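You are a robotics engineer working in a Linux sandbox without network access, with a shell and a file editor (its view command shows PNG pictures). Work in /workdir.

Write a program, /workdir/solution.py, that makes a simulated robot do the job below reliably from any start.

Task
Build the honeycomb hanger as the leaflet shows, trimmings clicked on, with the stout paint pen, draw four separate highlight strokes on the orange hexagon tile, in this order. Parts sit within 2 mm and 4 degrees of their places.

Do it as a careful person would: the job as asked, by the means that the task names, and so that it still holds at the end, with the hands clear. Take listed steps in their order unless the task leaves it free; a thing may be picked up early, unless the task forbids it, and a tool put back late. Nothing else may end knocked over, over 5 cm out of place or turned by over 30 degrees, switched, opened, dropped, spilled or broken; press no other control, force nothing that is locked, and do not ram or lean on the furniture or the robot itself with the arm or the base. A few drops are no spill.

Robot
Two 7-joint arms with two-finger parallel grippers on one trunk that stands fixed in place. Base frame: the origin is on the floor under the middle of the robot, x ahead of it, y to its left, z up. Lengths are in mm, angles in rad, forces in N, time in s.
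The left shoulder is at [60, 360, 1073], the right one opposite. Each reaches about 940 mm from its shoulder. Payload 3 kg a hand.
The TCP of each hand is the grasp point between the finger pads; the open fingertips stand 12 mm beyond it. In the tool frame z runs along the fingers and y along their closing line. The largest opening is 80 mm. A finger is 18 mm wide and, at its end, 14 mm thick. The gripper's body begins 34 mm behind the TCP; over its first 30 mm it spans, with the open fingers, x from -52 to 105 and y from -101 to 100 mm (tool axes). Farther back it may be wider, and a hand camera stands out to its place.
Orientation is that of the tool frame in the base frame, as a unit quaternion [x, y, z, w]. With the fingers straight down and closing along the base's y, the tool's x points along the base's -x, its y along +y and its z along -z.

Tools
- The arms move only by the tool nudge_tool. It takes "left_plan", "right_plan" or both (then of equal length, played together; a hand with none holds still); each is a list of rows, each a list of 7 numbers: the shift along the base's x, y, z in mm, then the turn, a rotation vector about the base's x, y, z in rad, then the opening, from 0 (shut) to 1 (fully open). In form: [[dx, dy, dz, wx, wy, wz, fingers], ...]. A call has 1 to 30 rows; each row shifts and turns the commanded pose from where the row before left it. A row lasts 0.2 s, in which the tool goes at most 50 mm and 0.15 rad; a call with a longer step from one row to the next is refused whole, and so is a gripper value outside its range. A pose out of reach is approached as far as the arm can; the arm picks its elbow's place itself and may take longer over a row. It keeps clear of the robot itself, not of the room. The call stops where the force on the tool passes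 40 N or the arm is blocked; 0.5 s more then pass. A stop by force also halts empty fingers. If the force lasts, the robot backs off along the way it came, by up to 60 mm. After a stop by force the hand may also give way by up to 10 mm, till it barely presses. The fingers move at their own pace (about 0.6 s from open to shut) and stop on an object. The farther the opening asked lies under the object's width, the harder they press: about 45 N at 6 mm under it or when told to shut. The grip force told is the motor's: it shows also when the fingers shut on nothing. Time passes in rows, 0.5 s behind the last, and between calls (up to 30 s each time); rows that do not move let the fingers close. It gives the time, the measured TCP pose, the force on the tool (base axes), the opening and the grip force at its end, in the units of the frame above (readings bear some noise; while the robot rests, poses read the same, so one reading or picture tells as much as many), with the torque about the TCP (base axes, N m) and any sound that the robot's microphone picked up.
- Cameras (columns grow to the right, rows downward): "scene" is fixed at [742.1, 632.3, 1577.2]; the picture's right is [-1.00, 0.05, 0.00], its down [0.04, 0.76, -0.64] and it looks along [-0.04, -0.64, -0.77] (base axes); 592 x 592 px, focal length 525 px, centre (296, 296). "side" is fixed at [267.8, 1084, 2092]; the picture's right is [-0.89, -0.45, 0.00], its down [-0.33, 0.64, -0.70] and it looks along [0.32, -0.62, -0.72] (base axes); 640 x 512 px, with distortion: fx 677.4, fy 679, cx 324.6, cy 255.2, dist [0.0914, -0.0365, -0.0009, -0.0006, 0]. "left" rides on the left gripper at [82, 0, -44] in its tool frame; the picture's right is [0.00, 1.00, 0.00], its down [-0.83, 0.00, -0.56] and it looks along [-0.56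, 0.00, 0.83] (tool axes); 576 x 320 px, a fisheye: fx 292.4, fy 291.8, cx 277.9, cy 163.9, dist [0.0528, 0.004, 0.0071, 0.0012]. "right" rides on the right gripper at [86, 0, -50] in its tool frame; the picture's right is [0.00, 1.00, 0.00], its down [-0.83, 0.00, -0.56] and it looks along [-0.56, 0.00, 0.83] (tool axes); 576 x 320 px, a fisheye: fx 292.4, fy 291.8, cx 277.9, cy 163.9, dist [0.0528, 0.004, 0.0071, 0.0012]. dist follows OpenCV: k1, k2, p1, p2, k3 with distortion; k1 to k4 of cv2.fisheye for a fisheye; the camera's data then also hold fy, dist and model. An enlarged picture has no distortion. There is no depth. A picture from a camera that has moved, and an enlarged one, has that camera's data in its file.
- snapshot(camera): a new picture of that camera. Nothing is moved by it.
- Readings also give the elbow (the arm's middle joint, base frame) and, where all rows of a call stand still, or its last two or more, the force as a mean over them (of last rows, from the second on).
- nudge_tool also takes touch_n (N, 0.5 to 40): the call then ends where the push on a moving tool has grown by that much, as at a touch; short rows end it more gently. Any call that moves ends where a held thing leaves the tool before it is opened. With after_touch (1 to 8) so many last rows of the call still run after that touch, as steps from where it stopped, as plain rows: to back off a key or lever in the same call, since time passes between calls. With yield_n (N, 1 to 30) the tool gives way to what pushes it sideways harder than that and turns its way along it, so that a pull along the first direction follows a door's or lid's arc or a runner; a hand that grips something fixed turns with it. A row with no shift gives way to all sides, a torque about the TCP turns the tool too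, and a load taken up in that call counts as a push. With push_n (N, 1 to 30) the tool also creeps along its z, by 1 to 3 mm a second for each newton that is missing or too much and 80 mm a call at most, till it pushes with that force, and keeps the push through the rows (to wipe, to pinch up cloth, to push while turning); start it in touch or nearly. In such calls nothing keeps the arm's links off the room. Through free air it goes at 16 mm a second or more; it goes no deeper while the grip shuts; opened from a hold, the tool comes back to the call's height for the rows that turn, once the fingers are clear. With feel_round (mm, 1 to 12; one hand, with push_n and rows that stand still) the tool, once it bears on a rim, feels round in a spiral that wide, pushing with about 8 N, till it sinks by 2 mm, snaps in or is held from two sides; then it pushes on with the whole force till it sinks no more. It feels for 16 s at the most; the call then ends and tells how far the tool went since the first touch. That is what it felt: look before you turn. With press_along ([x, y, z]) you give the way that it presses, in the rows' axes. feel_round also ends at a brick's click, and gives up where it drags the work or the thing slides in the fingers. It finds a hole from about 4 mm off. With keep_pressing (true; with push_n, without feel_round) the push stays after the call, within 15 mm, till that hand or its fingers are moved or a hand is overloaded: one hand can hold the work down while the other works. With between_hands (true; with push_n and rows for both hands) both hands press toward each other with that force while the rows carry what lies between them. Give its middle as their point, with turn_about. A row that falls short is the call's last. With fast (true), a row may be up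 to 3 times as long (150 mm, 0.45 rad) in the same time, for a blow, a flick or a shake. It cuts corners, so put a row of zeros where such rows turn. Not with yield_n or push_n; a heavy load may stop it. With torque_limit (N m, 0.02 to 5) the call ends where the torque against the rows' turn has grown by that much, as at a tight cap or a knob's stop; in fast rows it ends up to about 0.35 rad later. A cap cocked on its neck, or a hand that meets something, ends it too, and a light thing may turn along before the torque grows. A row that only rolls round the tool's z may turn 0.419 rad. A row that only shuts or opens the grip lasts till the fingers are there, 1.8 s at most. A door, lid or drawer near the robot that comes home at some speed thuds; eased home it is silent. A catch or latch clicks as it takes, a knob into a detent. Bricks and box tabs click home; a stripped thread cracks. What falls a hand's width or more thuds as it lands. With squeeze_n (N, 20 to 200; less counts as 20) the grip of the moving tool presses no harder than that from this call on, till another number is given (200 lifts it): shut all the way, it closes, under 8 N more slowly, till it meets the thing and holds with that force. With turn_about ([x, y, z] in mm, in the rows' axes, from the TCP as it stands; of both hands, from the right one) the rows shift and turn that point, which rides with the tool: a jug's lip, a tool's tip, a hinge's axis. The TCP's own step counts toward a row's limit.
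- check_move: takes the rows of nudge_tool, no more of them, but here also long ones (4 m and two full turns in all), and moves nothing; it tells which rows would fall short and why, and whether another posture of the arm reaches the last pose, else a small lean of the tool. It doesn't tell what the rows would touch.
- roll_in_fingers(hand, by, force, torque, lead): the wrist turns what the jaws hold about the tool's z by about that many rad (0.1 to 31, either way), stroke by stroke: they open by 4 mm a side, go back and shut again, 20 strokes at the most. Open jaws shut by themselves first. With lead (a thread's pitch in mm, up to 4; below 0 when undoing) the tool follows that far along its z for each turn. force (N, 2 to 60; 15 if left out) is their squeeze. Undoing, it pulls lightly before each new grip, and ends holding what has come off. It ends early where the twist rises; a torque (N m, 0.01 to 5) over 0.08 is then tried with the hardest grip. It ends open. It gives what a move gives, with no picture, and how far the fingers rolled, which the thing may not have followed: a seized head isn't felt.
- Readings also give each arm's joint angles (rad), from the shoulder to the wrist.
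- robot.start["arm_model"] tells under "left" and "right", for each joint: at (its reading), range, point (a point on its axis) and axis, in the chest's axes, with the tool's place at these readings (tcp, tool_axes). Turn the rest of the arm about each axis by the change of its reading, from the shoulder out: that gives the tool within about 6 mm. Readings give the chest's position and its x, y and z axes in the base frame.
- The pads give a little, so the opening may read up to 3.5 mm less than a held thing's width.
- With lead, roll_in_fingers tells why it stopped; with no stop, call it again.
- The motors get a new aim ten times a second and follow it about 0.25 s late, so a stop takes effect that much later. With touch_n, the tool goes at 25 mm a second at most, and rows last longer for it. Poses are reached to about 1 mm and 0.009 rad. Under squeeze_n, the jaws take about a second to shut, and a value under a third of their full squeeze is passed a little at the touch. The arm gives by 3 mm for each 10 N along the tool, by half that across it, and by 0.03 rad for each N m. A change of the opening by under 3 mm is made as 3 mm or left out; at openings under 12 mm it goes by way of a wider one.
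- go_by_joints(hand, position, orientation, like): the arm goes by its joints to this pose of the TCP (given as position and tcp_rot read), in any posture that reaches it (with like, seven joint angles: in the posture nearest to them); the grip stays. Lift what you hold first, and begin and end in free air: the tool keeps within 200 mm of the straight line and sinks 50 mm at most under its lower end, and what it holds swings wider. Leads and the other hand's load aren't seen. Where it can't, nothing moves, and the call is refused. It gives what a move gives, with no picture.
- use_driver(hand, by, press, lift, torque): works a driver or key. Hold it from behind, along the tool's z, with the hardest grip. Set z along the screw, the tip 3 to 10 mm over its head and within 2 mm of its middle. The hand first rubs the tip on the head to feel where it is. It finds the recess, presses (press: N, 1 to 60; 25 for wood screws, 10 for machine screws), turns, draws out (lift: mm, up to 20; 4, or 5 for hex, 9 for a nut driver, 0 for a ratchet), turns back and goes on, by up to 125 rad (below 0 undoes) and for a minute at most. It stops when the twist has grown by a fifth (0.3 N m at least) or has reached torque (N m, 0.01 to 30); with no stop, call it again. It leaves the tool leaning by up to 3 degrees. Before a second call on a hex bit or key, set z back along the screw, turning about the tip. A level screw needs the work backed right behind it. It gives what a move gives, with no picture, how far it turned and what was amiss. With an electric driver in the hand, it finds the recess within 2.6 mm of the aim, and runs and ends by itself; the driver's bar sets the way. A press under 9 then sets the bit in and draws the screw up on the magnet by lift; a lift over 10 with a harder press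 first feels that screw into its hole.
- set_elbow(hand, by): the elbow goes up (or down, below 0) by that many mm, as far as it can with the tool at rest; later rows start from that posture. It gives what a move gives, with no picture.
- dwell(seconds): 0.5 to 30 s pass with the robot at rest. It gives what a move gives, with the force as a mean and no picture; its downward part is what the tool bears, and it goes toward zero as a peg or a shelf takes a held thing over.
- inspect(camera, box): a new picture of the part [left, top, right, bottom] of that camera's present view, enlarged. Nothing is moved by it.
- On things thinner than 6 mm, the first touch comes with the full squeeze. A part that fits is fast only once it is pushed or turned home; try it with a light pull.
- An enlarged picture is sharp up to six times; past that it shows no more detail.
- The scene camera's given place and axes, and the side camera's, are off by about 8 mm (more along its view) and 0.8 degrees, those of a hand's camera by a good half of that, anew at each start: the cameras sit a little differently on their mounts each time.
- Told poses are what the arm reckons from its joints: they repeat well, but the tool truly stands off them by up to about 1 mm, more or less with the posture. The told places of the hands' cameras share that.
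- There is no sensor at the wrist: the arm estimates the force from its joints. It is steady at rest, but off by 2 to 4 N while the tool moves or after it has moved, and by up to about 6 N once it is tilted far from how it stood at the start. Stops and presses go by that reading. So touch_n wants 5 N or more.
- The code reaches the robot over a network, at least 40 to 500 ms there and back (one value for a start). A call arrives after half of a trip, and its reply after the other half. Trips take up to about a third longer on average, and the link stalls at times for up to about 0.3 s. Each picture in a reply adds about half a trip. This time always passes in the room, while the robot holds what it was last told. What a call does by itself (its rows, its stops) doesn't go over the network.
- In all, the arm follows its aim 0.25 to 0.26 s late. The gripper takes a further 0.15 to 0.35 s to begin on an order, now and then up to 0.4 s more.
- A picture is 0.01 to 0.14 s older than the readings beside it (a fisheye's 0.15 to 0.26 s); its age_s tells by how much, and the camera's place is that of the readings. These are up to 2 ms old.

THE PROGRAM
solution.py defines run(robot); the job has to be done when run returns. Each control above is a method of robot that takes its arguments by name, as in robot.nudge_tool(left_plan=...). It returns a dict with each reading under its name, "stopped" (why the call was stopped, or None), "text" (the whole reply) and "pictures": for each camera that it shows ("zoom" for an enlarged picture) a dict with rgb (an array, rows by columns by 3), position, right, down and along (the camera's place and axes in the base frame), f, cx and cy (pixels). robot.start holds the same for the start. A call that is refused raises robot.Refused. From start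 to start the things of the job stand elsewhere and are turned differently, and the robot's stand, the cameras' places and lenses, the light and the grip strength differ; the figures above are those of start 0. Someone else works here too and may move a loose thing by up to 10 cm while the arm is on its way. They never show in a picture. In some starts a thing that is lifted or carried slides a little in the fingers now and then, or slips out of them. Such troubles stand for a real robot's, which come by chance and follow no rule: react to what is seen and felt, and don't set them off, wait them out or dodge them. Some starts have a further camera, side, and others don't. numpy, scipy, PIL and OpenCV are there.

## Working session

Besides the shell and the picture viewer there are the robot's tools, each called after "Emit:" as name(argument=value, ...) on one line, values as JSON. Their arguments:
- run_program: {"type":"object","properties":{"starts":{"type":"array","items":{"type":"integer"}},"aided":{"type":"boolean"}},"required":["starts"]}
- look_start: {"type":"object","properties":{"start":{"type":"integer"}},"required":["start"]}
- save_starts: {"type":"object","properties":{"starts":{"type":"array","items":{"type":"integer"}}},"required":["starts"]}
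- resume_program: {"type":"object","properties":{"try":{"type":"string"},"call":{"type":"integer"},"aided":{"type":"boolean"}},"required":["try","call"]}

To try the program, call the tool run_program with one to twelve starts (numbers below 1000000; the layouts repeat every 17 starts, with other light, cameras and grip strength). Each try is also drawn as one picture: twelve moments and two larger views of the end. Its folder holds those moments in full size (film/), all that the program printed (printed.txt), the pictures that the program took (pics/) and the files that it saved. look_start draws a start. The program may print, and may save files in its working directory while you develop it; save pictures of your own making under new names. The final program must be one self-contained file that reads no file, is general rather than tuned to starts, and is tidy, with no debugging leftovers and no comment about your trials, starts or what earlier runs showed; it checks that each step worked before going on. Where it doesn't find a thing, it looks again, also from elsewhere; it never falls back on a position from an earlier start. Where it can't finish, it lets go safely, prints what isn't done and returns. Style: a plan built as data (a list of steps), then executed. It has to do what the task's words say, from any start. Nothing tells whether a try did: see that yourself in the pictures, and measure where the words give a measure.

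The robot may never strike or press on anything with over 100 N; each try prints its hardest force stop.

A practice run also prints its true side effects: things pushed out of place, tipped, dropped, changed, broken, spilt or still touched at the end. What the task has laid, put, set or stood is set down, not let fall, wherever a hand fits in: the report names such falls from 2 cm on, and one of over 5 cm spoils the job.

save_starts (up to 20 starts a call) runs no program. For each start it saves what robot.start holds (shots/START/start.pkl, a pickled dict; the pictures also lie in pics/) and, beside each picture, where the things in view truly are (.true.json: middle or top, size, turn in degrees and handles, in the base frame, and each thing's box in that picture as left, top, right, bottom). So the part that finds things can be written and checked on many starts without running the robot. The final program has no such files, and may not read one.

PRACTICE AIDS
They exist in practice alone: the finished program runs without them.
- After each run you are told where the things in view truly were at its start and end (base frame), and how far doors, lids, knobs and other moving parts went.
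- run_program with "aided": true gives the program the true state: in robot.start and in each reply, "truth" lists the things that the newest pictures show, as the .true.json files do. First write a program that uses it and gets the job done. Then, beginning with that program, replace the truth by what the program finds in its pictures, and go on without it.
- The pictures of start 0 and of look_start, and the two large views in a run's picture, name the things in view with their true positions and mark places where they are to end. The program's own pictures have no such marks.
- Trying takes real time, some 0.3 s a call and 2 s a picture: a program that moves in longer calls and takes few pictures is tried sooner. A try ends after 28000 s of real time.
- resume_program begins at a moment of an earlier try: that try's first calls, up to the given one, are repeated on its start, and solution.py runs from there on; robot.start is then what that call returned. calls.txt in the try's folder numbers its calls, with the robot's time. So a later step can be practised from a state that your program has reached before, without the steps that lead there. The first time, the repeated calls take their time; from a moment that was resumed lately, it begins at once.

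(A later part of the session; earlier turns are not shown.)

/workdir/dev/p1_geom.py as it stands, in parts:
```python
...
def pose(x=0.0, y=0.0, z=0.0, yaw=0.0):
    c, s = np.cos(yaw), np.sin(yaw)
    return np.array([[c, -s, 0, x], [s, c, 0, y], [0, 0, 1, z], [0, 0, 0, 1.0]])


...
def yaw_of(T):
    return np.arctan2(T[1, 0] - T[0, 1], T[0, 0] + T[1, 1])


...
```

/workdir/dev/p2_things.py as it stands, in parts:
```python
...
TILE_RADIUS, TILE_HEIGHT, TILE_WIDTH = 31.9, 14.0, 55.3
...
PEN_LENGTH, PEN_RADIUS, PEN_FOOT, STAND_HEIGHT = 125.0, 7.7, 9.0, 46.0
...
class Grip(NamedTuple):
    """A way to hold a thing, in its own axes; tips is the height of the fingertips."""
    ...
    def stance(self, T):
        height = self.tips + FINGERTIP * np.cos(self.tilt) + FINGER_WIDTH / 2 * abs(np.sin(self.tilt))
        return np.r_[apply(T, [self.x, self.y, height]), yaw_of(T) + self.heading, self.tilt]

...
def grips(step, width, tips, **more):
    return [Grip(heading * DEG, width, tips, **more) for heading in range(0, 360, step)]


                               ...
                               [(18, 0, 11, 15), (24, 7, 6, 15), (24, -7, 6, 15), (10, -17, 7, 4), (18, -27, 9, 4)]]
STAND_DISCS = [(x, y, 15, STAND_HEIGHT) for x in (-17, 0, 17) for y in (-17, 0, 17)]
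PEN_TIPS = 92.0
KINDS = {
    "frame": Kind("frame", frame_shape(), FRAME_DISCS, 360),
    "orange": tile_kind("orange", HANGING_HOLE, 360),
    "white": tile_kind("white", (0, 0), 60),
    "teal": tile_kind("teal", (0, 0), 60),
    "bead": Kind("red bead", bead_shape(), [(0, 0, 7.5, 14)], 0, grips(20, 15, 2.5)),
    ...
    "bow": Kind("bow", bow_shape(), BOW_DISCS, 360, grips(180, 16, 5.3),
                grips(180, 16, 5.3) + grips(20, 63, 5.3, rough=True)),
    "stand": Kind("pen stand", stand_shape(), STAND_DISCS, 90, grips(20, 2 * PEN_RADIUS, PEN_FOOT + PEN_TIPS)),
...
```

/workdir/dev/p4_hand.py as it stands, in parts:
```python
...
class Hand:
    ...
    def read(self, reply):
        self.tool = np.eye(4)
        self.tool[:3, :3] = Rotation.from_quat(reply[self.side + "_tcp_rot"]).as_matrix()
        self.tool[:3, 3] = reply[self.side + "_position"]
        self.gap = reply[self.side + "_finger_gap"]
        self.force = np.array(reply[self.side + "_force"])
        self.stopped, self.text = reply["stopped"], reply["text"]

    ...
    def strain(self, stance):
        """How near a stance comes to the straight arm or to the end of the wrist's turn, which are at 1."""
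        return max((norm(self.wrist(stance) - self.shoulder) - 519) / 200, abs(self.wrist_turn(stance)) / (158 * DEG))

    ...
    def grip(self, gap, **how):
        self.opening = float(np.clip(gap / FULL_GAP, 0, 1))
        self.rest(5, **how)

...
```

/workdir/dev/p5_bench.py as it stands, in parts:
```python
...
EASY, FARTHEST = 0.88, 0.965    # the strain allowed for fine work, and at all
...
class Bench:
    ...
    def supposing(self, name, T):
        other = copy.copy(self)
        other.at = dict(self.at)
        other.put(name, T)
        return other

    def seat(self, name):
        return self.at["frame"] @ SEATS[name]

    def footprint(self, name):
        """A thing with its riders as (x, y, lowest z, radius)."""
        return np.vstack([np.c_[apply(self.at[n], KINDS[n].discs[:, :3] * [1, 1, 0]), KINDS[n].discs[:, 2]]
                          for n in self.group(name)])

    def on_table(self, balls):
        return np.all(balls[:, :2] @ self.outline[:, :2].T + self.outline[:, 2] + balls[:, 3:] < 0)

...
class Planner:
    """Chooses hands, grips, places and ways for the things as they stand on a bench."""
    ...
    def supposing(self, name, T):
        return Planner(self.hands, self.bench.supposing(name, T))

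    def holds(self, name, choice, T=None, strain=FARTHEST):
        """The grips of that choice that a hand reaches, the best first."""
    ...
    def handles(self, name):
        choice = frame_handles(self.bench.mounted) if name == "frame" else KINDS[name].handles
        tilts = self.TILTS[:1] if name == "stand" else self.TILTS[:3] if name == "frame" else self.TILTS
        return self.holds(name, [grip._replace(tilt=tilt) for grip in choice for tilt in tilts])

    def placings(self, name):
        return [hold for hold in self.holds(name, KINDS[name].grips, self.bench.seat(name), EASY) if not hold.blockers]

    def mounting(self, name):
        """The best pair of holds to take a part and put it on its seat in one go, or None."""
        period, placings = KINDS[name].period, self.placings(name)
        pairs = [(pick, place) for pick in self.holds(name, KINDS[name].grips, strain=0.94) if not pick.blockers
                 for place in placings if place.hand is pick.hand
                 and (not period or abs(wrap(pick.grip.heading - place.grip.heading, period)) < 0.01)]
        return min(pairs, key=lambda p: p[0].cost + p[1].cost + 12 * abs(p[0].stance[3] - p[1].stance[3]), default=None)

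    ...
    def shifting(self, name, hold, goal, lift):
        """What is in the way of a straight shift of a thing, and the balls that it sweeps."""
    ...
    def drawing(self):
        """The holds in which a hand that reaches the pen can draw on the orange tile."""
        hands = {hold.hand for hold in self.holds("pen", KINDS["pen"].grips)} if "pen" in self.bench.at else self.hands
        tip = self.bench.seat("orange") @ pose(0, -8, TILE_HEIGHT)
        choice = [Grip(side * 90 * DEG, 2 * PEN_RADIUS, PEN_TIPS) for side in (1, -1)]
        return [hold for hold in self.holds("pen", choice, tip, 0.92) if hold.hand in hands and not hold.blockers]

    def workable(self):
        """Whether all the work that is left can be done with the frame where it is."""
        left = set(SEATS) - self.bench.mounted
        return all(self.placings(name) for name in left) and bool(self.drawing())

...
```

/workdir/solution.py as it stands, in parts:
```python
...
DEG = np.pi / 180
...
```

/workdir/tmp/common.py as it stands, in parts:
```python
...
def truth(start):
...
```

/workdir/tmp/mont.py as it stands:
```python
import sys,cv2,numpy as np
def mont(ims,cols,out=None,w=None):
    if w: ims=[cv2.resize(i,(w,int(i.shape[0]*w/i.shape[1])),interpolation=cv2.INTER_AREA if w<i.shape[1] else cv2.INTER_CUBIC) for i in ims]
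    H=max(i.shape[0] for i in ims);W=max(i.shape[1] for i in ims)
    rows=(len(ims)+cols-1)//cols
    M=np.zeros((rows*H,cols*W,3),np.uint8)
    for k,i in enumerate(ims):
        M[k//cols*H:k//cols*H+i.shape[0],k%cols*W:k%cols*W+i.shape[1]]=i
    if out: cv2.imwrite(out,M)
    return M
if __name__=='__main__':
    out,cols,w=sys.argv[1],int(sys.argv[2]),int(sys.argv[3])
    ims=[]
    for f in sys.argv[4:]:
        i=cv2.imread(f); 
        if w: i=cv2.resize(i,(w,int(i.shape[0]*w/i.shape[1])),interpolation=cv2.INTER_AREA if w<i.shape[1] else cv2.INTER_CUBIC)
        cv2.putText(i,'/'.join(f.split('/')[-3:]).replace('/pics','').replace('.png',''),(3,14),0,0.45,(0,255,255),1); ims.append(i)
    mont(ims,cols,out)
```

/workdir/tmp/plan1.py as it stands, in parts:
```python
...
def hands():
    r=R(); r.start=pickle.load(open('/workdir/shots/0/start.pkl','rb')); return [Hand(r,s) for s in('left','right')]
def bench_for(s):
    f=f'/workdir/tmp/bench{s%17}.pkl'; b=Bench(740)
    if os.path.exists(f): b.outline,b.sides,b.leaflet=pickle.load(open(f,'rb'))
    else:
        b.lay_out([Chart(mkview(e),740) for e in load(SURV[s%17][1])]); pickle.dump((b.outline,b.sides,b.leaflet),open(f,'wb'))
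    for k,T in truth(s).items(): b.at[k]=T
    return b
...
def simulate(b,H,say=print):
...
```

```bash
cd /workdir && cat dev/p4_hand.py dev/p5_bench.py
```

```text
# --------------------------------------------------------------------------- the hands

FINGERS_DOWN = np.diag([-1.0, 1, -1, 1])


def tool_pose(stance):
    """A stance is (x, y, z, heading, tilt): the hand's camera faces along the heading, the fingers
    close across it, and a positive tilt points them that way."""
    return pose(*stance[:4]) @ twist([0, 0, 0, 0, -stance[4], 0]) @ FINGERS_DOWN


def stance_of(T):
    heading = np.arctan2(-T[0, 1], T[1, 1])
    return np.r_[T[:3, 3], heading, np.arctan2(T[:2, 2] @ unit(heading), -T[2, 2])]


def raised(stance, by):
    return stance + [0, 0, by, 0, 0]


def between(stances, step, turn):
    """The way through these stances in steps of that length and turn at the most."""
    for start, goal in zip(stances, stances[1:]):
        count = int(max(norm(goal[:3] - start[:3]) / step, norm(goal[3:] - start[3:]) / turn)) + 1
        yield from start + np.outer(np.arange(1, count + 1) / count, goal - start)


def finger_shape(gap):
    pad = box([-9.5, 9.5], [gap / 2 - 1, gap / 2 + 14], [-10, 12])
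    root = np.vstack([box([-10, 10], [gap / 2 + 3, gap / 2 + 16], [-8]), box([-12, 12], [gap / 2, gap / 2 + 28], [-36])])
    body = box([-32, 32], [-101, 101], [-34, -100])
    return Shape(hiders=[part * [1, side, 1] for part in (pad, root) for side in (1, -1)] + [body])


def pad_edges(gap):
    """The edges of the dark finger pads that the hand's camera sees."""
    edges = np.array([[(7.1, 2, 10.8), (7.1, 9, 10.8)], [(8.6, 9.5, 9.8), (8.8, 9.5, -4.5)],
                      [(9, 8.1, -6), (-7, 8.1, -6)], [(-8.2, 7, -5.9), (-8.2, 2, -5.9)]]) + [0, gap / 2, 0]
    return np.vstack([edges, edges * [1, -1, 1]])


@functools.lru_cache
def hand_balls(gap):
    """Balls (x, y, z, radius) that fill the hand with some room to spare, in the tool's axes."""
    finger = np.vstack([box([-9, 0, 9], [0, 7, 14], [FINGERTIP]), box([-9, 9], [17], [-6]),
                        box([-12, 12], [28], [-33])]) + [0, gap / 2, 0]
    underside = np.vstack([box([-22, 0, 22], np.linspace(-91, 91, 10), [-47]), box([-42], [-20, 0, 20], [-47]),
                           box([45, 70, 95], [-14, 14], [-47])])
    sized = [(finger, 0), (finger * [1, -1, 1], 0), (underside, 16), (box([0], [-66, 66], [-80]), 42),
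             (box([0, 80], [0], [-85]), 42), (box([0], [0], [-130, -180, -230]), 62)]
    return np.vstack([np.c_[points, np.full(len(points), radius)] for points, radius in sized])


def camera_pose(picture):
    T = np.eye(4)
    T[:3, :3] = Rotation.from_matrix(np.c_[picture["right"], picture["down"], picture["along"]]).as_matrix()
    T[:3, 3] = picture["position"]
    return T


class Hand:
    """One arm with its gripper and camera.  It keeps track of the pose that it was last told."""

    def __init__(self, robot, side):
        self.robot, self.side = robot, side
        self.sign = 1 if side == "left" else -1
        start = robot.start
        self.shoulder = np.add(start["chest position"], start["arm_model"][side]["point"][0] @ np.array(start["chest axes"]))
        self.read(start)
        self.aim = self.tool
        self.stance = self.wound(stance_of(self.tool))
        self.opening = min(1.0, self.gap / FULL_GAP + 0.01)
        self.lens = start["pictures"][side]
        self.mount = inv(self.tool) @ camera_pose(self.lens)
        self.correction = np.eye(4)
        self.settled = True

    def read(self, reply):
        self.tool = np.eye(4)
        self.tool[:3, :3] = Rotation.from_quat(reply[self.side + "_tcp_rot"]).as_matrix()
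        self.tool[:3, 3] = reply[self.side + "_position"]
        self.gap = reply[self.side + "_finger_gap"]
        self.force = np.array(reply[self.side + "_force"])
        self.stopped, self.text = reply["stopped"], reply["text"]

    # ----- reach

    def bearing(self, point):
        return np.arctan2(point[1] - self.shoulder[1], point[0] - self.shoulder[0])

    def wrist_turn(self, stance):
        """How far the last joint stands from the middle of its range."""
        return wrap(stance[3] - self.bearing(stance) + self.sign * 45 * DEG)

    def wound(self, stance):
        """The same stance, its heading counted the way the wrist can turn."""
        return np.r_[stance[:3], self.bearing(stance) - self.sign * 45 * DEG + self.wrist_turn(stance), stance[4]]

    def wrist(self, stance):
        axis = np.r_[np.sin(stance[4]) * unit(stance[3]), -np.cos(stance[4])]
        knuckle = stance[:3] - 207 * axis
        inward = np.cross(axis, np.cross(self.shoulder - knuckle, axis))
        return knuckle + 88 * inward / norm(inward)

    def strain(self, stance):
        """How near a stance comes to the straight arm or to the end of the wrist's turn, which are at 1."""
        return max((norm(self.wrist(stance) - self.shoulder) - 519) / 200, abs(self.wrist_turn(stance)) / (158 * DEG))

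    def balls(self, stance, gap):
        """The hand and the forearm as (x, y, lowest z, radius)."""
        balls, wrist = hand_balls(gap), self.wrist(stance)
        forearm = wrist + np.outer(np.linspace(0, 0.35, 6), self.shoulder - wrist)
        balls = np.vstack([np.c_[apply(tool_pose(stance), balls[:, :3]), balls[:, 3]], np.c_[forearm, np.full(6, 65)]])
        balls[:, 2] -= balls[:, 3]
        return balls

    def rows(self, stances, step, turn):
        rows, last = [], self.aim
        for stance in between([self.stance, *stances], step, turn):
            T = tool_pose(stance)
            rows.append([*(T[:3, 3] - last[:3, 3]), *Rotation.from_matrix((T @ inv(last))[:3, :3]).as_rotvec()])
            last = T
        return [[*map(float, row), self.opening] for row in rows]

    def can_follow(self, stances):
        rows = self.rows([self.wound(s) for s in stances], 300, 0.8)
        return "every row is in reach" in self.robot.check_move(**{self.side + "_plan": rows[:30]})["text"]

    # ----- moving

    def play(self, rows, **how):
        self.read(self.robot.nudge_tool(**{self.side + "_plan": rows}, **how))

    def move(self, *stances, gap=None, step=40.0, rest=0, **how):
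        """Goes through the stances.  Tells whether it got to the last one without a stop."""
        stances = [self.wound(s) for s in stances]
        if gap is not None:
            self.opening = float(np.clip(gap / FULL_GAP, 0, 1))
        rows = self.rows(stances, step, 0.13) + rest * [[0, 0, 0, 0, 0, 0, self.opening]]
        for k in range(0, len(rows), 30):
            self.play(rows[k:k + 30], **how)
            if self.stopped:
                break
        self.stance, self.aim = stances[-1], tool_pose(stances[-1])
        self.settled = rest >= 3 and not self.stopped
        miss = inv(self.aim) @ self.tool
        arrived = not self.stopped and norm(miss[:3, 3]) < 4 and np.trace(miss) > 4 - 0.03 ** 2
        if not arrived:
            self.aim, self.stance = self.tool, self.wound(stance_of(self.tool))
        return arrived

    def rest(self, rows=3, **how):
        self.play(rows * [[0, 0, 0, 0, 0, 0, self.opening]], **how)
        self.settled = True

    def grip(self, gap, **how):
        self.opening = float(np.clip(gap / FULL_GAP, 0, 1))
        self.rest(5, **how)

    # ----- looking

    def fisheye_pixels(self, points):
        q = apply(inv(self.tool @ self.mount @ self.correction), points)
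        angle = np.arctan2(norm(q[:, :2]), q[:, 2])
        bent = angle * (1 + sum(k * angle ** (2 * n + 2) for n, k in enumerate(self.lens["dist"])))
        return [self.lens["cx"], self.lens["cy"]] + self.lens["f"] * q[:, :2] * (bent / (norm(q[:, :2]) + 1e-9))[:, None]

    def look(self, points=None):
        """A picture that just holds these points, or a wide one."""
        if not self.settled:
            self.rest()
        size = np.array(self.lens["rgb"].shape[1::-1])
        middle, half = size / 2, np.array([200.0, 160.0])
        if points is not None:
            at = self.fisheye_pixels(np.asarray(points))
            middle = np.clip((at.min(0) + at.max(0)) / 2, 20, size - 20)
            half = np.clip(np.max(at.max(0) - at.min(0)) / 2, 40, 200) * np.ones(2)
            half[1] = min(half[1], middle[1], size[1] - middle[1])
        corners = np.r_[np.maximum(middle - half, 0), np.minimum(middle + half, size)]
        picture = self.robot.inspect(camera=self.side, box=[int(c) for c in corners])["pictures"]["zoom"]
        told = camera_pose(picture)
        view = View(picture, told, self.correction, [(finger_shape(self.gap), told @ inv(self.mount))])
        view.tool = told @ inv(self.mount)
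        return view



# --------------------------------------------------------------------------- the table and what is on it

ROOM = 2.5                      # the least distance that a finger or a load keeps from a thing
EASY, FARTHEST = 0.88, 0.965    # the strain allowed for fine work, and at all
LEAFLET_LEAN = 0.6


class Bench:
    """What is known of the table: its height and outline, the leaflet, and the poses of the things."""

    def __init__(self, height):
        self.height = height
        self.outline = self.sides = self.leaflet = None
        self.at, self.mounted = {}, set()
        self.tabulated = None

    def lay_out(self, charts):
        """Takes the table's outline and the leaflet's lower edge from the charts."""
        bare = np.vstack([chart.points[::3, ::3][chart.bare[::3, ::3]] for chart in charts])[:, :2]
        rows = np.unique(bare[:, 0] // 20, return_inverse=True)[1]
        self.sides = [np.median(end(bare[:, 1], rows, np.arange(rows.max() + 1))) for end in (ndimage.minimum, ndimage.maximum)]
        self.outline = ConvexHull(bare[(bare[:, 1] > self.sides[0]) & (bare[:, 1] < self.sides[1])]).equations
        paper = np.vstack([chart.points[chart.paper] for chart in charts])
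        if len(paper) < 500:
            raise Trouble("the leaflet is not in view")
        y, column = np.unique(paper[:, 1] // 6 * 6 + 3, return_inverse=True)
        x = ndimage.minimum(paper[:, 0], column, np.arange(len(y)))
        lines = [(slope, offset) for slope in np.arange(-0.6, 0.61, 0.02) for offset in (x - slope * y)[::3]]
        slope, offset = max(lines, key=lambda line: np.sum(abs(x - line[0] * y - line[1]) < 5))
        foot = y[abs(x - slope * y - offset) < 9]
        middle = (foot.min() + foot.max()) / 2
        self.leaflet = (pose(offset + slope * middle, middle, self.height, -np.arctan(slope)),
                        np.ptp(foot) / 2 * np.hypot(1, slope))

    def group(self, name):
        """The thing and all that moves with it."""
        riders = {"frame": self.mounted, "stand": {"pen"}}.get(name, set())
        return {name} | (riders & set(self.at))

    def put(self, name, T):
        for rider in self.group(name) - {name} if name in self.at else ():
            self.at[rider] = T @ inv(self.at[name]) @ self.at[rider]
        self.at[name], self.tabulated = T, None

    def forget(self, *names):
        self.at, self.tabulated = {name: T for name, T in self.at.items() if name not in names}, None

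    def supposing(self, name, T):
        other = copy.copy(self)
        other.at = dict(self.at)
        other.put(name, T)
        return other

    def seat(self, name):
        return self.at["frame"] @ SEATS[name]

    def footprint(self, name):
        """A thing with its riders as (x, y, lowest z, radius)."""
        return np.vstack([np.c_[apply(self.at[n], KINDS[n].discs[:, :3] * [1, 1, 0]), KINDS[n].discs[:, 2]]
                          for n in self.group(name)])

    def on_table(self, balls):
        return np.all(balls[:, :2] @ self.outline[:, :2].T + self.outline[:, 2] + balls[:, 3:] < 0)

    def distances(self, balls, skip=()):
        """How far the balls keep from each thing that reaches up to them, from the leaflet and the room."""
        if self.tabulated is None:
            self.tabulated = {name: np.c_[apply(T, KINDS[name].discs[:, [0, 1, 3]]), KINDS[name].discs[:, 2]]
                              for name, T in self.at.items()}
        found = {}
        for name, discs in self.tabulated.items():
            low = balls[balls[:, 2] < discs[:, 2].max() + 1]
            if name not in skip and len(low):
                apart = cdist(low[:, :2], discs[:, :2]) - low[:, 3:] - discs[:, 3]
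                found[name] = np.where(low[:, 2:3] < discs[:, 2] + 1, apart, np.inf).min()
        foot, half_width = self.leaflet
        behind, along, above = apply(inv(foot), balls[:, :3]).T
        found["leaflet"] = np.min(np.maximum(LEAFLET_LEAN * above - behind, abs(along) - half_width) - balls[:, 3]) - 8
        found["room"] = np.min(np.minimum(balls[:, 1] - self.sides[0], self.sides[1] - balls[:, 1]) - balls[:, 3]) + 35
        if balls[:, 2].min() < self.height - 3:
            found["table"] = 0.0
        return found

    def in_the_way(self, balls, skip=(), room=ROOM):
        return {name for name, distance in self.distances(balls, skip).items() if distance < room}


class Hold(NamedTuple):
    """A grip that a hand can take, with what it costs and what is in its way."""

    cost: float
    hand: Hand
    grip: Grip
    stance: np.ndarray
    blockers: set


class Move(NamedTuple):
    """A thing is to be taken like this and shifted to the goal, lifted by that much."""

    name: str
    hold: Hold
    goal: np.ndarray
    lift: float


class Planner:
    """Chooses hands, grips, places and ways for the things as they stand on a bench."""

    TILTS = np.array([0, 12, 20, -12, -22, -30, -36]) * DEG

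    def __init__(self, hands, bench):
        self.hands, self.bench = hands, bench

    def supposing(self, name, T):
        return Planner(self.hands, self.bench.supposing(name, T))

    def holds(self, name, choice, T=None, strain=FARTHEST):
        """The grips of that choice that a hand reaches, the best first."""
        holds = []
        for hand, grip in itertools.product(self.hands, choice):
            stance = hand.wound(grip.stance(self.bench.at[name] if T is None else T))
            if hand.strain(stance) < strain:
                apart = self.bench.distances(hand.balls(stance, grip.gap()), self.bench.group(name))
                cost = (300 * max(0, hand.strain(stance) - 0.7) + 8 * abs(hand.wrist_turn(stance))
                        + 3 * max(0, 15 - min(apart.values())) + 90 * abs(grip.tilt) + 100 * grip.rough)
                holds.append(Hold(cost, hand, grip, stance, {n for n in apart if apart[n] < ROOM}))
        return sorted(holds, key=lambda hold: hold.cost)

    def handles(self, name):
        choice = frame_handles(self.bench.mounted) if name == "frame" else KINDS[name].handles
        tilts = self.TILTS[:1] if name == "stand" else self.TILTS[:3] if name == "frame" else self.TILTS
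        return self.holds(name, [grip._replace(tilt=tilt) for grip in choice for tilt in tilts])

    def placings(self, name):
        return [hold for hold in self.holds(name, KINDS[name].grips, self.bench.seat(name), EASY) if not hold.blockers]

    def mounting(self, name):
        """The best pair of holds to take a part and put it on its seat in one go, or None."""
        period, placings = KINDS[name].period, self.placings(name)
        pairs = [(pick, place) for pick in self.holds(name, KINDS[name].grips, strain=0.94) if not pick.blockers
                 for place in placings if place.hand is pick.hand
                 and (not period or abs(wrap(pick.grip.heading - place.grip.heading, period)) < 0.01)]
        return min(pairs, key=lambda p: p[0].cost + p[1].cost + 12 * abs(p[0].stance[3] - p[1].stance[3]), default=None)

    def sweep(self, hand, stances, gap, load=None):
        """The balls of the hand and those of its load (name, pose in the hand) along a way; None if out of reach."""
        way = [stances[0], *between(stances, 14, 0.14)]
        if max(hand.strain(stance) for stance in way) > FARTHEST + 0.01:
            return None
        carried = [self.bench.supposing(load[0], tool_pose(s) @ load[1]).footprint(load[0]) for s in way] if load else []
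        return np.vstack([hand.balls(stance, gap) for stance in way]), np.vstack(carried + [np.zeros((0, 4))])

    def route(self, hand, start, goal, heights, gap, load=None):
        """Stances from start to goal: up to one of the heights, across, if need be by a detour, and down."""
        start, goal = hand.wound(start), hand.wound(goal)
        skip = self.bench.group(load[0]) if load else ()
        vias = sorted(box(range(480, 800, 70), hand.sign * np.arange(-90, 500, 70), [0])[:, :2],
                      key=lambda via: norm(via - start[:2]) + norm(via - goal[:2]))
        for height in heights:
            up, over = (np.r_[s[:2], max(height, s[2]), s[3:]] for s in (start, goal))
            for detour in [[]] + [[hand.wound(np.r_[via, s[2:]]) for s in (up, over)] for via in vias[:20]]:
                swept = self.sweep(hand, [up, *detour, over], gap, load)
                if swept and not self.bench.in_the_way(np.vstack(swept), skip):
                    return [up, *detour, over, goal]
        raise Trouble("no free way for the hand")

    def shifting(self, name, hold, goal, lift):
        """What is in the way of a straight shift of a thing, and the balls that it sweeps."""
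        stances = [raised(s, lift) for s in (hold.stance, hold.hand.wound(hold.grip.stance(goal)))]
        swept = self.sweep(hold.hand, stances, hold.grip.gap(), (name, inv(tool_pose(hold.stance)) @ self.bench.at[name]))
        if not swept or not self.bench.on_table(swept[1] * [1, 1, 1, 0.5]):
            return {"reach"}, None
        ends = [hold.hand.balls(raised(s, -lift), hold.grip.gap()) for s in stances]
        swept = np.vstack([swept[0], swept[1] + [0, 0, 0, 4], *ends])
        return self.bench.in_the_way(swept, self.bench.group(name)), swept

    def goals(self, name, xs, ys, turns, per_turn):
        """Poses on a grid, each with how far the thing would have to go."""
        T = self.bench.at[name]
        return sorted(((norm(T[:2, 3] - (x, y)) + per_turn * abs(turn), pose(x, y, T[2, 3], yaw_of(T) + turn))
                       for x, y, turn in box(xs, ys, np.array(turns) * DEG)), key=lambda goal: goal[0])

    def shift_to(self, name, goals, suits=lambda goal: True):
        """A move that takes a thing to the first of these goals that is free and suits, or None."""
        holds = [hold for hold in self.handles(name) if not hold.blockers]
        for goal in goals if holds else ():
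            there = self.bench.supposing(name, goal)
            footprint = there.footprint(name)
            if there.in_the_way(footprint, there.group(name), 18) or not there.on_table(footprint + [0, 0, 0, 15]):
                continue
            able = [hold for hold in holds if hold.hand.strain(hold.grip.stance(goal)) < FARTHEST][:8]
            if able and suits(goal):
                for lift, hold in itertools.product((0, 30), able):
                    if not (lift and (hold.grip.rough or name == "stand") or self.shifting(name, hold, goal, lift)[0]):
                        return Move(name, hold, goal, lift)
        return None

    def shift_aside(self, name, balls=None, frame=None):
        """A move that takes a part to where it can be mounted from, or the stand away; either clear of the balls."""
        final = self if frame is None else self.supposing("frame", frame)
        hands = self.hands if name == "stand" else {place.hand for place in final.placings(name)} or self.hands

        def suits(goal):
            there = final.supposing(name, goal)
            if balls is not None and there.bench.in_the_way(balls, room=15) & there.bench.group(name):
                return False
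            if name == "stand":
                return any(not hold.blockers for hold in there.holds(name, KINDS[name].grips, strain=EASY))
            return there.mounting(name) is not None

        turns = [0] if name == "stand" else [0, -45, 45, -90, 90]
        goals = self.goals(name, range(560, 860, 25), range(-500, 501, 25), turns, 50)
        near = [T for _, T in goals if any(norm(T[:2, 3] - hand.shoulder[:2]) < 750 for hand in hands)]
        return self.shift_to(name, near[:900], suits)

    def way_for(self, name, depth=2):
        """The next move towards getting a part mounted that can't be mounted from where it lies."""
        move = self.shift_aside(name)
        loose = set(self.bench.at) - self.bench.group("frame") - {name}
        blocked = [(hold.cost + 200 * len(movers) + 200 * ("stand" in movers), hold, movers)
                   for hold in self.handles(name) if hold.blockers and hold.blockers <= loose
                   for movers in [sorted({"stand" if n == "pen" else n for n in hold.blockers})]]
        for _, hold, movers in sorted(blocked, key=lambda entry: entry[0])[:4]:
            if move is None:
                inward = np.r_[70 * unit(hold.hand.bearing(hold.stance)), 0, 0, 0]
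                balls = np.vstack([hold.hand.balls(hold.stance - share * inward, hold.grip.gap()) for share in (0, 0.5, 1)])
                move = self.shift_aside(movers[0], balls)
        return move

    def drawing(self):
        """The holds in which a hand that reaches the pen can draw on the orange tile."""
        hands = {hold.hand for hold in self.holds("pen", KINDS["pen"].grips)} if "pen" in self.bench.at else self.hands
        tip = self.bench.seat("orange") @ pose(0, -8, TILE_HEIGHT)
        choice = [Grip(side * 90 * DEG, 2 * PEN_RADIUS, PEN_TIPS) for side in (1, -1)]
        return [hold for hold in self.holds("pen", choice, tip, 0.92) if hold.hand in hands and not hold.blockers]

    def workable(self):
        """Whether all the work that is left can be done with the frame where it is."""
        left = set(SEATS) - self.bench.mounted
        return all(self.placings(name) for name in left) and bool(self.drawing())

    def frame_move(self):
        """The next move towards a frame that the hands can work on; None if they can."""
        bench, loose = self.bench, set(SEATS) - self.bench.mounted

        def handovers(F):
            count = 0
            for name in loose:
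                seat = (F @ SEATS[name])[:2, 3]
                hands = [hand for hand in self.hands if norm(seat - hand.shoulder[:2]) < 768]
                count += 99 if not hands else all(norm(bench.at[name][:2, 3] - h.shoulder[:2]) > 785 for h in hands)
            return count

        goals = self.goals("frame", range(620, 800, 15), range(-160, 161, 20), range(-75, 76, 15), 70)
        goals = sorted(((cost + 40 + 120 * handovers(F), F) for cost, F in goals), key=lambda goal: goal[0])
        best = (120 * handovers(bench.at["frame"]) if self.workable() else 3000, None)
        holds = [hold for hold in self.handles("frame") if hold.blockers <= loose]
        for cost, F in goals:
            if cost >= best[0]:
                break
            there = self.supposing("frame", F)
            footprint = there.bench.footprint("frame")
            crowding = there.bench.in_the_way(footprint, bench.group("frame"), 14)
            if cost + 170 * len(crowding) >= best[0] or not crowding <= loose or not bench.on_table(footprint):
                continue
            there.bench.forget(*crowding)
            for hold in holds[:10] if there.workable() else ():
                blockers, swept = self.shifting("frame", hold, F, 0)
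                total = cost + 0.3 * hold.cost + 170 * len(blockers | crowding)
                if blockers <= loose and total < best[0]:
                    best = (total, Move("frame", hold, F, 0), sorted(blockers | crowding), np.vstack([swept, footprint]))
        if best[0] >= 3000:
            raise Trouble("there is no place for the frame that the hands reach")
        if best[1] is None or not best[2]:
            return best[1]
        moves = (self.shift_aside(name, best[3], best[1].goal) for name in best[2])
        move = next((move for move in moves if move), None)
        if move is None:
            raise Trouble("the frame's way can't be cleared")
        return move
```

```bash
cd /workdir && cat tmp/plan1.py tmp/common.py dev/x_data.py dev/x_survey.py dev/dbg.py dev/build.sh; ls runs
```

```text
from common import *
import time
class R: pass
def hands():
    r=R(); r.start=pickle.load(open('/workdir/shots/0/start.pkl','rb')); return [Hand(r,s) for s in('left','right')]
def bench_for(s):
    f=f'/workdir/tmp/bench{s%17}.pkl'; b=Bench(740)
    if os.path.exists(f): b.outline,b.sides,b.leaflet=pickle.load(open(f,'rb'))
    else:
        b.lay_out([Chart(mkview(e),740) for e in load(SURV[s%17][1])]); pickle.dump((b.outline,b.sides,b.leaflet),open(f,'wb'))
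    for k,T in truth(s).items(): b.at[k]=T
    return b
def show(m,b):
    A=b.at[m.name]; return '%s[%s h%d t%d%s lift%d] (%d,%d)->(%d,%d) turn %d'%(m.name,m.hold.hand.side[0],wrap(m.hold.stance[3])/DEG,m.hold.grip.tilt/DEG,' ROUGH'*m.hold.grip.rough,m.lift,*A[:2,3],*m.goal[:2,3],wrap(yaw_of(m.goal)-yaw_of(A))/DEG)
def simulate(b,H,say=print):
    P=Planner(H,b); n=0
    for _ in range(8):
        m=P.frame_move()
        if m is None: break
        say('   ',show(m,b)); b.put(m.name,m.goal); n+=1
        if m.name=='frame': break
    for k in ('orange','white','teal','bead','sunflower','bee','bow'):
        for _ in range(6):
            pair=P.mounting(k)
            if pair: break
            m=P.way_for(k)
            if m is None: raise Trouble('stuck at '+k)
            say('   ',show(m,b)); b.put(m.name,m.goal); n+=1
        else: raise Trouble('loop at '+k)
        a,c=pair; load_=(k,inv(tool_pose(a.stance))@b.at[k]); lift=42
        rt=P.route(a.hand,a.stance,raised(c.stance,lift-SEATS[k][2,3]),[a.stance[2]+lift,a.stance[2]+150],a.grip.width,load_)
        if len(rt)>3 or rt[0][2]>a.stance[2]+60: say('      carry',k,'detour' if len(rt)>3 else '','high' if rt[0][2]>a.stance[2]+60 else '')
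        b.put(k,b.seat(k)); b.mounted=b.mounted|{k}
    assert P.drawing()
    return n
if __name__=='__main__':
    H=hands()
    for s in range(17):
        b=bench_for(s); t=time.time()
        near=-b.outline[np.argmin(b.outline[:,0])][2]*-1
        print(s,'near %d'%near,'sides',np.round(b.sides),'leaflet',b.leaflet[0][:2,3].round(),round(yaw_of(b.leaflet[0])/DEG),round(b.leaflet[1]))
        try: simulate(b,H)
        except Trouble as e: print('   FAIL',e)
        print('    %.1fs'%(time.time()-t))
import pickle,sys,cv2,numpy as np,glob,os
sys.path.insert(0,'/workdir/tmp'); sys.path.insert(0,'/workdir')
from mont import mont
src=''.join(open(f).read() for f in sorted(glob.glob('/workdir/dev/p[0-9]*_*.py')))
exec(compile(src,'src','exec'),globals())
def mkview(e,corr=None):
    v=View(dict(rgb=e['rgb'],f=e['f'],cx=e['centre'][0]+.5,cy=e['centre'][1]+.5),e['told'],e['correction'] if corr is None else corr,[(finger_shape(e['gap']),e['tool'])])
    v.tool=e['tool']; v.mount=e['mount']; v.hand=e['hand']; v.tag=e['tag']; v.gap=e['gap']
    return v
def load(run): return pickle.load(open(f'/workdir/runs/{run}/log.pkl','rb'))
LAY=pickle.load(open('/workdir/tmp/layouts.pkl','rb'))
NAMES={'honeycomb frame':'frame','teal hexagon tile':'teal','orange hexagon tile':'orange','white hexagon tile':'white','red bead':'bead','small sunflower':'sunflower','gingham bow':'bow','resin bee':'bee','stout paint pen':'pen','pen stand':'stand'}
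def truth(start):
    out={}
    for n,t in LAY[start%17].items():
        T=pose(t['centre'][0],t['centre'][1],t['foot_top_z'][0],t['yaw']*DEG); k=NAMES[n]
        if k=='frame': T=T@pose(0,-19.3)
        if k=='bow': T=T@pose(0,11.7)
        out[k]=T
    if 'stand' not in out: out['stand']=out['pen'].copy(); out['stand'][2,3]=740
    return out
SURV=[(s,f'008_start{s}') for s in range(17,23)]+[(s,f'009_start{s}') for s in range(23,34)]
def fingercal(e):
    v=mkview(e,np.eye(4)); v.hiders=[]
    sh=Shape(lines=apply(inv(e['mount']),pad_edges(e['gap'])),step=.5); T=v.told
    for shift,turn in ((14,.001),(3,.005)):
        g=locate(v,sh,T,np.r_[3*[8],3*[turn]],(shift,)*3); T=g.pose
    return inv(g.pose)@v.told,g.quality


NAMES={'honeycomb frame':'frame','teal hexagon tile':'teal','orange hexagon tile':'orange','white hexagon tile':'white','red bead':'bead','small sunflower':'sunflower','gingham bow':'bow','resin bee':'bee','stout paint pen':'pen','pen stand':'stand'}
def tr(robot):
    out={}
    for t in robot.start['truth']:
        T=pose(t['centre'][0],t['centre'][1],t['foot_top_z'][0],t['yaw']*DEG); k=NAMES[t['name']]
        if k=='frame': T=T@pose(0,-19.3)
        if k=='bow': T=T@pose(0,11.7)
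        out[k]=T
    return out
def aimed(target, heading, tilt, angle, height):
    T=tool_pose(np.array([0,0,height,heading,tilt])); cam=apply(T,[86,0,-50])
    hit=cam[:2]+unit(heading)*np.tan(angle)*(cam[2]-target[2])
    return np.r_[target[:2]-hit,height,heading,tilt]
def run(robot):
    H=[Hand(robot,s) for s in ('left','right')]
    T=tr(robot)
    def shoot(h,k,dh,tilt,angle,z=910,half=None,mid=8):
        p=T[k][:3,3]+[0,0,mid]
        st=aimed(p,h.bearing(p)+dh*DEG,tilt*DEG,angle*DEG,z)
        if h.stretch(st)>705 or abs(h.wrist_turn(st))>150*DEG or st[0]>870: print('skip',h.side,k,dh,tilt,angle); return
        h.tag=k
        if not h.move(st,rest=5): print('miss',h.side,k,dh,tilt,angle,h.text[:200]); return
        r=half or KINDS[k].radius+10
        h.look(p+np.vstack([ring(r,-mid),ring(r,mid+4)]))
    for h in H: h.move(np.array([450,h.sign*450,1050,0,0]),gap=80)
    for h in H:
        h.move(np.array([600,h.sign*300,1000,0,0]),rest=3)
        for g in (80,50,20,0):
            h.tag='fingers'; h.grip(g); h.rest(3)
            h.look(apply(h.tool,box([-15,15],[-g/2-25,g/2+25],[-20,20])))
        h.grip(80)
        for dh,tilt,ang in [(-100,0,35),(-90,20,50),(-50,0,30),(0,0,40),(0,25,55),(0,-15,15),(0,10,25),(50,0,30),(90,20,50),(100,0,35)]:
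            shoot(h,'frame',dh,tilt,ang,half=112)
        if len(T) and abs(T['frame'][1,3]-117)<10:
          for k in (('bead','bee','orange') if h.sign>0 else ('bow','sunflower')):
            for dh,tilt,ang in [(-95,0,40),(-60,25,65),(0,-10,8),(0,10,45),(50,25,65),(95,0,40)]: shoot(h,k,dh,tilt,ang)
          if h.sign<0:
            for dh,tilt,ang in [(-80,25,60),(0,0,15),(0,25,65),(80,25,60)]: shoot(h,'pen',dh,tilt,ang,z=930,half=45,mid=62)
        h.move(np.r_[h.stance[:2],1000,0,0]); h.move(np.array([450,h.sign*450,1050,0,0]),gap=80)
    _save()


NAMES={'honeycomb frame':'frame','teal hexagon tile':'teal','orange hexagon tile':'orange','white hexagon tile':'white','red bead':'bead','small sunflower':'sunflower','gingham bow':'bow','resin bee':'bee','stout paint pen':'pen','pen stand':'stand'}
def aimed(target, heading, tilt, height):
    T=tool_pose(np.array([0,0,height,heading,tilt])); cam=apply(T,[86,0,-50]); d=T[:3,:3]@[-np.sin(24*DEG+20*DEG)*0-0.41,0,0.91]
    hit=cam+d*(target[2]-cam[2])/d[2]
    return np.r_[target[:2]-hit[:2],height,heading,tilt]
def run(robot):
    H=[Hand(robot,s) for s in ('left','right')]
    truth={NAMES[t['name']]:t for t in robot.start['truth']}
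    for h in H: h.move(np.array([450,h.sign*450,1050,0,0]),gap=80)
    for h in H:
        h.tag='survey'
        for y in (430,150):
            h.move(np.array([620,h.sign*y,1040,0,0]),rest=3); v=h.look()
        h.move(np.array([450,h.sign*450,1050,0,0]),gap=80)
    _save()

import pickle as _pk
_LOG = []
_look = Hand.look
def _logged_look(self, *a, **k):
    v = _look(self, *a, **k)
    import sys
    _LOG.append(dict(hand=self.side, rgb=v.rgb, f=v.f, centre=v.centre, told=v.told, correction=self.correction.copy(), gap=self.gap,
                     tool=v.tool, mount=self.mount, tag=sys._getframe(1).f_code.co_name + ':' + str(getattr(self, 'tag', ''))))
    return v
Hand.look = _logged_look
def _save():
    _pk.dump(_LOG, open('log.pkl', 'wb'))
#!/bin/bash
# usage: build.sh [extra files]
cd /workdir; cat dev/p[0-9]*_*.py "$@" > solution.py; python3 -c "import time;t=time.time();import solution;print('built',time.time()-t)"
002_start1
003_start0
004_start0
005_start1
006_start1
007_start1
008_start17
008_start18
008_start19
008_start20
008_start21
008_start22
009_start23
009_start24
009_start25
009_start26
009_start27
009_start28
009_start29
009_start30
009_start31
009_start32
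009_start33
010_start26
010_start27
010_start30
```

View /workdir/start0/pics/000_scene.png

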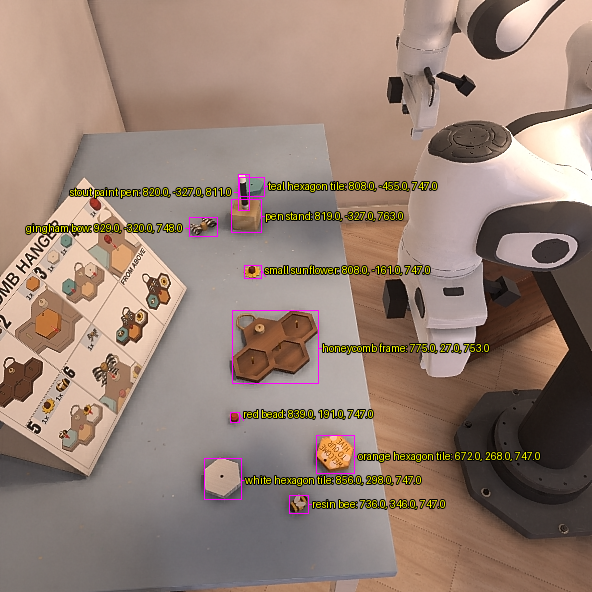

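```bash
cd /workdir/tmp && time python3 plan1.py 2>&1 | cut -c1-150; python3 -c "
from common import *
for s in (5,9,10):
    print(s,{k:(int(T[0,3]),int(T[1,3]),int(yaw_of(T)/DEG)) for k,T in truth(s).items()})"
```

```text
0 near 599 sides [-710.  445.] leaflet [1018.   78.] -18 217
    frame[l h-78 t0 lift0] (762,41)->(680,-20) turn 15
    white[l h-22 t12 lift0] (856,298)->(785,300) turn 0
      carry teal detour 
    bead[l h-23 t20 lift0] (839,191)->(785,200) turn 0
    stand[r h38 t0 lift0] (819,-327)->(760,-450) turn 0
    bow[r h176 t-36 ROUGH lift0] (921,-310)->(785,-300) turn -45
    1.8s
1 near 596 sides [-638.  545.] leaflet [900. -18.] 0 207
    frame[l h-81 t0 lift0] (723,24)->(680,20) turn 0
    bee[l h-60 t20 lift0] (823,241)->(785,250) turn -45
    1.1s
2 near 568 sides [-644.  545.] leaflet [991.  42.] -6 190
    frame[r h83 t0 lift0] (799,-57)->(710,60) turn 0
    1.0s
3 near 568 sides [-703.  455.] leaflet [975.   3.] 5 217
    frame[r h95 t0 lift0] (802,-59)->(725,-80) turn -14
    white[l h168 t-36 lift0] (892,159)->(685,50) turn 0
    0.7s
4 near 567 sides [-638.  541.] leaflet [966.  12.] 3 225
    frame[l h-62 t0 lift0] (780,87)->(710,80) turn 0
    orange[l h170 t-29 lift0] (911,321)->(785,250) turn 0
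    sunflower[r h-162 t-29 lift0] (862,-81)->(685,-50) turn 0
    0.8s
5 near 567 sides [-704.  459.] leaflet [997.  72.] -2 213
   FAIL there is no place for the frame that the hands reach
    48.9s
6 near 552 sides [-639.  550.] leaflet [974.  15.] 3 210
    white[l h-78 t0 lift30] (635,110)->(610,-50) turn 0
    frame[l h-83 t0 lift0] (808,81)->(665,160) turn 0
    orange[l h-132 t-29 lift0] (852,272)->(785,325) turn 0
    bee[l h176 t-36 ROUGH lift0] (924,377)->(785,375) turn 0
    3.3s
7 near 552 sides [-642.  547.] leaflet [1003.   18.] -12 212
    frame[l h-74 t20 lift0] (843,12)->(710,20) turn -14
    0.8s
8 near 552 sides [-719.  458.] leaflet [1021. -117.] -2 210
    frame[r h94 t0 lift0] (817,-69)->(725,-60) turn -14
    white[l h-87 t0 lift0] (757,184)->(635,100) turn 0
      carry bow  high
    1.2s
9 near 551 sides [-697.  494.] leaflet [933.  54.] 0 213
    frame[l h-59 t0 lift0] (717,18)->(695,40) turn 0
    teal[r h-26 t20 lift0] (851,-398)->(785,-400) turn 0
      carry teal detour 
    stand[r h63 t0 lift0] (748,-247)->(685,-150) turn 0
   FAIL stuck at bow
    4.7s
10 near 558 sides [-710.  446.] leaflet [997.  24.] -11 211
    frame[r h63 t0 lift0] (730,-43)->(665,0) turn 0
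    sunflower[r h-58 t20 lift0] (792,-305)->(785,-300) turn 0
   FAIL stuck at bow
    1.3s
11 near 547 sides [-643.  547.] leaflet [977. -27.] 3 222
    white[r h72 t0 lift0] (634,100)->(635,25) turn 0
    frame[l h-61 t0 lift0] (825,133)->(710,120) turn 0
    bow[r h20 t20 ROUGH lift0] (855,-157)->(685,-50) turn 0
    4.0s
12 near 549 sides [-687.  500.] leaflet [1014.   66.] -9 210
    frame[r h73 t0 lift0] (816,-99)->(665,-20) turn 0
    0.9s
13 near 547 sides [-633.  546.] leaflet [938. 165.] -7 205
    frame[l h-36 t0 lift0] (734,116)->(695,80) turn 0
    teal[r h-160 t-36 lift30] (884,-133)->(660,-75) turn 0
      carry sunflower detour 
    1.0s
14 near 549 sides [-692.  487.] leaflet [979. -54.] 1 189
    frame[l h-43 t20 lift0] (876,131)->(710,120) turn -75
    bow[r h54 t0 lift0] (665,-231)->(610,-125) turn 0
    5.2s
15 near 549 sides [-648.  532.] leaflet [1012.  -18.] 1 225
    white[l h-54 t0 lift0] (671,-6)->(685,150) turn 0
    frame[l h-45 t20 lift0] (840,41)->(665,0) turn 0
      carry teal detour 
    bee[l h-33 t20 lift0] (853,314)->(785,325) turn 0
    4.7s
16 near 547 sides [-643.  539.] leaflet [980.  -9.] 6 223
    frame[l h-57 t0 lift0] (771,48)->(665,20) turn 0
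      carry teal  high
    stand[r h57 t0 lift0] (707,-206)->(660,-275) turn 0
    bow[r h144 t-36 ROUGH lift0] (886,-181)->(785,-175) turn 0
    1.5s
5 {'frame': (801, -94, -94), 'teal': (703, -341, -89), 'orange': (774, 299, 7), 'white': (789, 80, -26), 'bead': (858, 155, -45), 'sunflower': (642, -170, -40), 'bow': (642, -91, 139), 'bee': (631, 44, -144), 'pen': (866, -356, -128), 'stand': (865, -356, -128)}
9 {'frame': (717, 18, -59), 'teal': (851, -398, -86), 'orange': (608, 239, -172), 'white': (758, 362, 123), 'bead': (740, 205, 23), 'sunflower': (617, -218, 85), 'bow': (913, -230, 45), 'bee': (641, 337, -179), 'pen': (748, -247, -97), 'stand': (748, -247, -97)}
10 {'frame': (730, -43, 123), 'teal': (652, -351, -162), 'orange': (816, 358, -153), 'white': (793, 202, -105), 'bead': (690, 214, 160), 'sunflower': (792, -305, 104), 'bow': (900, -75, -17), 'bee': (677, 165, 169), 'pen': (792, -377, -94), 'stand': (791, -378, -94)}
real	1m23.481s
user	1m23.325s
sys	0m0.170s
```

```bash
cd /workdir && python3 - <<'EOF'
import re
p='dev/p2_things.py'; s=open(p).read()
s=s.replace('''                grips(180, 16, 5.3) + grips(20, 63, 5.3, rough=True)),''','''                grips(180, 16, 5.3) + grips(20, 63, 5.3, rough=True) + BOW_LOOPS),''')
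s=s.replace('''STAND_DISCS =''','''BOW_LOOPS = [Grip((end + skew) * DEG, 24 + abs(skew) / 2, 5.3, x, rough=True)
             for end in (0, 180) for skew in (-20, 0, 20) for x in (-19, 19)]
STAND_DISCS =''')
open(p,'w').write(s)
p='dev/p5_bench.py'; s=open(p).read()
s=s.replace('''    TILTS = np.array([0, 12, 20, -12, -22, -30, -36]) * DEG
''','''    TILTS = {"frame": (0, 12, 20), "stand": (0, 15, 30, 42), "pen": (0, 15, 30, 42), "part": (0, 12, 20, -22, -30, -37, -44)}
''')
s=s.replace('''        tilts = self.TILTS[:1] if name == "stand" else self.TILTS[:3] if name == "frame" else self.TILTS
        return self.holds(name, [grip._replace(tilt=tilt) for grip in choice for tilt in tilts])''','''        tilts = self.TILTS.get(name, self.TILTS["part"])
        return self.holds(name, [grip._replace(tilt=tilt * DEG) for grip in choice for tilt in tilts])''')
s=s.replace('''    def mounting(self, name):''','''    def mounting(self, name, strain=0.94):''').replace("KINDS[name].grips, strain=0.94) if not pick","KINDS[name].grips, strain=strain) if not pick")
s=s.replace("return there.mounting(name) is not None","return there.mounting(name, COSY) is not None")
s=s.replace("return any(not hold.blockers for hold in there.holds(name, KINDS[name].grips, strain=EASY))","return any(not hold.blockers for hold in there.handles(name))")
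s=s.replace("EASY, FARTHEST = 0.88, 0.965    # the strain allowed for fine work, and at all","COSY, EASY, FARTHEST = 0.78, 0.88, 0.965    # the strain allowed where there is a choice, for fine work, and at all")
a=s.index("    def drawing(self):"); b=s.index("    def workable(self):")
s=s[:a]+'''    def drawing(self):
        """The best pair of holds to take the pen and to draw with it on the orange tile, or None."""
        picks = {(hold.hand, hold.grip.tilt): hold for hold in self.handles("pen")[::-1] if not hold.blockers}
        choice = [Grip(side * 90 * DEG, 2 * PEN_RADIUS, PEN_TIPS, tilt=tilt * DEG)
                  for side in (1, -1) for tilt in self.TILTS["pen"]]
        pairs = [(picks[hold.hand, hold.grip.tilt], hold)
                 for hold in self.holds("pen", choice, self.bench.seat("orange") @ pose(0, -8, TILE_HEIGHT), 0.92)
                 if (hold.hand, hold.grip.tilt) in picks and not hold.blockers]
        return min(pairs, key=lambda pair: pair[0].cost + pair[1].cost, default=None)

'''+s[b:]
s=s.replace("and bool(self.drawing())","and self.drawing() is not None")
open(p,'w').write(s)
EOF
cd tmp && cat > plan2.py <<'EOF'
from plan1 import *
H=hands()
for s in map(int,sys.argv[1:]):
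    b=bench_for(s); t=time.time(); print(s)
    try: simulate(b,H); d=Planner(H,b).drawing(); print('    pen',d[0].hand.side,round(d[0].grip.tilt/DEG),round(d[0].hand.strain(d[0].stance),2),round(d[0].hand.strain(d[1].stance),2))
    except Trouble as e:
        print('   FAIL',e)
        k=str(e).split()[-1]
        if k in KINDS:
            for h in Planner(H,b).handles(k)[:8]: print('     ',h.hand.side,int(h.cost),round(h.hand.strain(h.stance),3),np.round(h.stance[3:]/DEG),h.grip.width,h.blockers)
    print('    %.1fs'%(time.time()-t))
EOF
python3 plan2.py 5 9 10
```

```text
5
    bow[r h139 t0 lift30] (642,-91)->(685,-225) turn 0
    frame[r h85 t0 lift0] (801,-94)->(695,-40) turn -14
    bead[l h-24 t20 lift0] (858,155)->(785,175) turn 0
    pen right 15 0.75 0.57
    4.4s
9
    frame[l h-59 t0 lift0] (717,18)->(695,40) turn 0
    teal[r h-26 t20 lift0] (851,-398)->(785,-400) turn 0
      carry teal detour 
    stand[r h63 t0 lift0] (748,-247)->(660,-175) turn 0
    stand[r h63 t0 lift0] (660,-175)->(610,-150) turn 0
   FAIL stuck at bow
      right 234 0.963 [205. -22.] 34.0 set()
      right 247 0.963 [205. -30.] 34.0 set()
      right 247 0.897 [185. -37.] 63 set()
      right 248 0.894 [165. -44.] 63 set()
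      right 249 0.939 [185. -30.] 63 set()
      right 250 0.922 [165. -37.] 63 set()
      right 250 0.876 [185. -44.] 63 set()
      right 256 0.958 [205. -37.] 63 set()
    13.5s
10
    frame[r h63 t0 lift0] (730,-43)->(665,0) turn 0
    sunflower[r h-58 t20 lift0] (792,-305)->(785,-300) turn 0
    bow[r h-177 t-37 ROUGH lift0] (900,-75)->(785,-175) turn 0
    pen right 0 0.63 0.7
    1.5s
```

```bash
cd /workdir/tmp && cat > plan3.py <<'EOF'
from plan1 import *
H=hands(); b=bench_for(9)
try: simulate(b,H,lambda *a:None)
except Trouble: pass
P=Planner(H,b); print({k:T[:2,3].round() for k,T in b.at.items()})
print(b.on_table(b.footprint('bow')), np.round(b.outline,2))
for h in P.handles('bow')[:6]:
    g=pose(770,-250,740,yaw_of(b.at['bow'])); print(P.shifting('bow',h,g,0)[0], P.supposing('bow',g).mounting('bow',COSY) is not None)
print([(p.hand.side,p.stance[3]/DEG) for p in P.placings('bow')])
EOF
python3 plan3.py
```

```text
{'frame': array([695.,  40.]), 'teal': array([665.,  90.]), 'orange': array([666.,  22.]), 'white': array([725., -10.]), 'bead': array([685.,  34.]), 'sunflower': array([725., -10.]), 'bow': array([ 914., -231.]), 'bee': array([665.,  90.]), 'pen': array([ 610., -150.]), 'stand': array([ 610., -150.])}
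True [[-1.00000e+00 -1.00000e-02  5.51170e+02]
 [-1.00000e-02  1.00000e+00 -4.87360e+02]
 [ 2.30000e-01 -9.70000e-01 -8.99040e+02]
 [-1.00000e+00  0.00000e+00  5.51850e+02]
 [-1.00000e+00  0.00000e+00  5.51830e+02]
 [ 1.00000e+00  0.00000e+00 -1.12822e+03]
 [ 1.00000e+00  0.00000e+00 -1.12901e+03]
 [ 0.00000e+00  1.00000e+00 -4.94960e+02]
 [ 2.00000e-02  1.00000e+00 -5.18690e+02]
 [-5.50000e-01 -8.30000e-01 -2.41340e+02]
 [ 0.00000e+00 -1.00000e+00 -6.97200e+02]
 [-2.00000e-02 -1.00000e+00 -6.81440e+02]
 [-3.20000e-01 -9.50000e-01 -4.59750e+02]
 [-4.10000e-01 -9.10000e-01 -3.80850e+02]]
set() False
set() False
set() False
{'pen'} False
set() False
set() False
[('left', np.float64(-59.00000000000002))]
```

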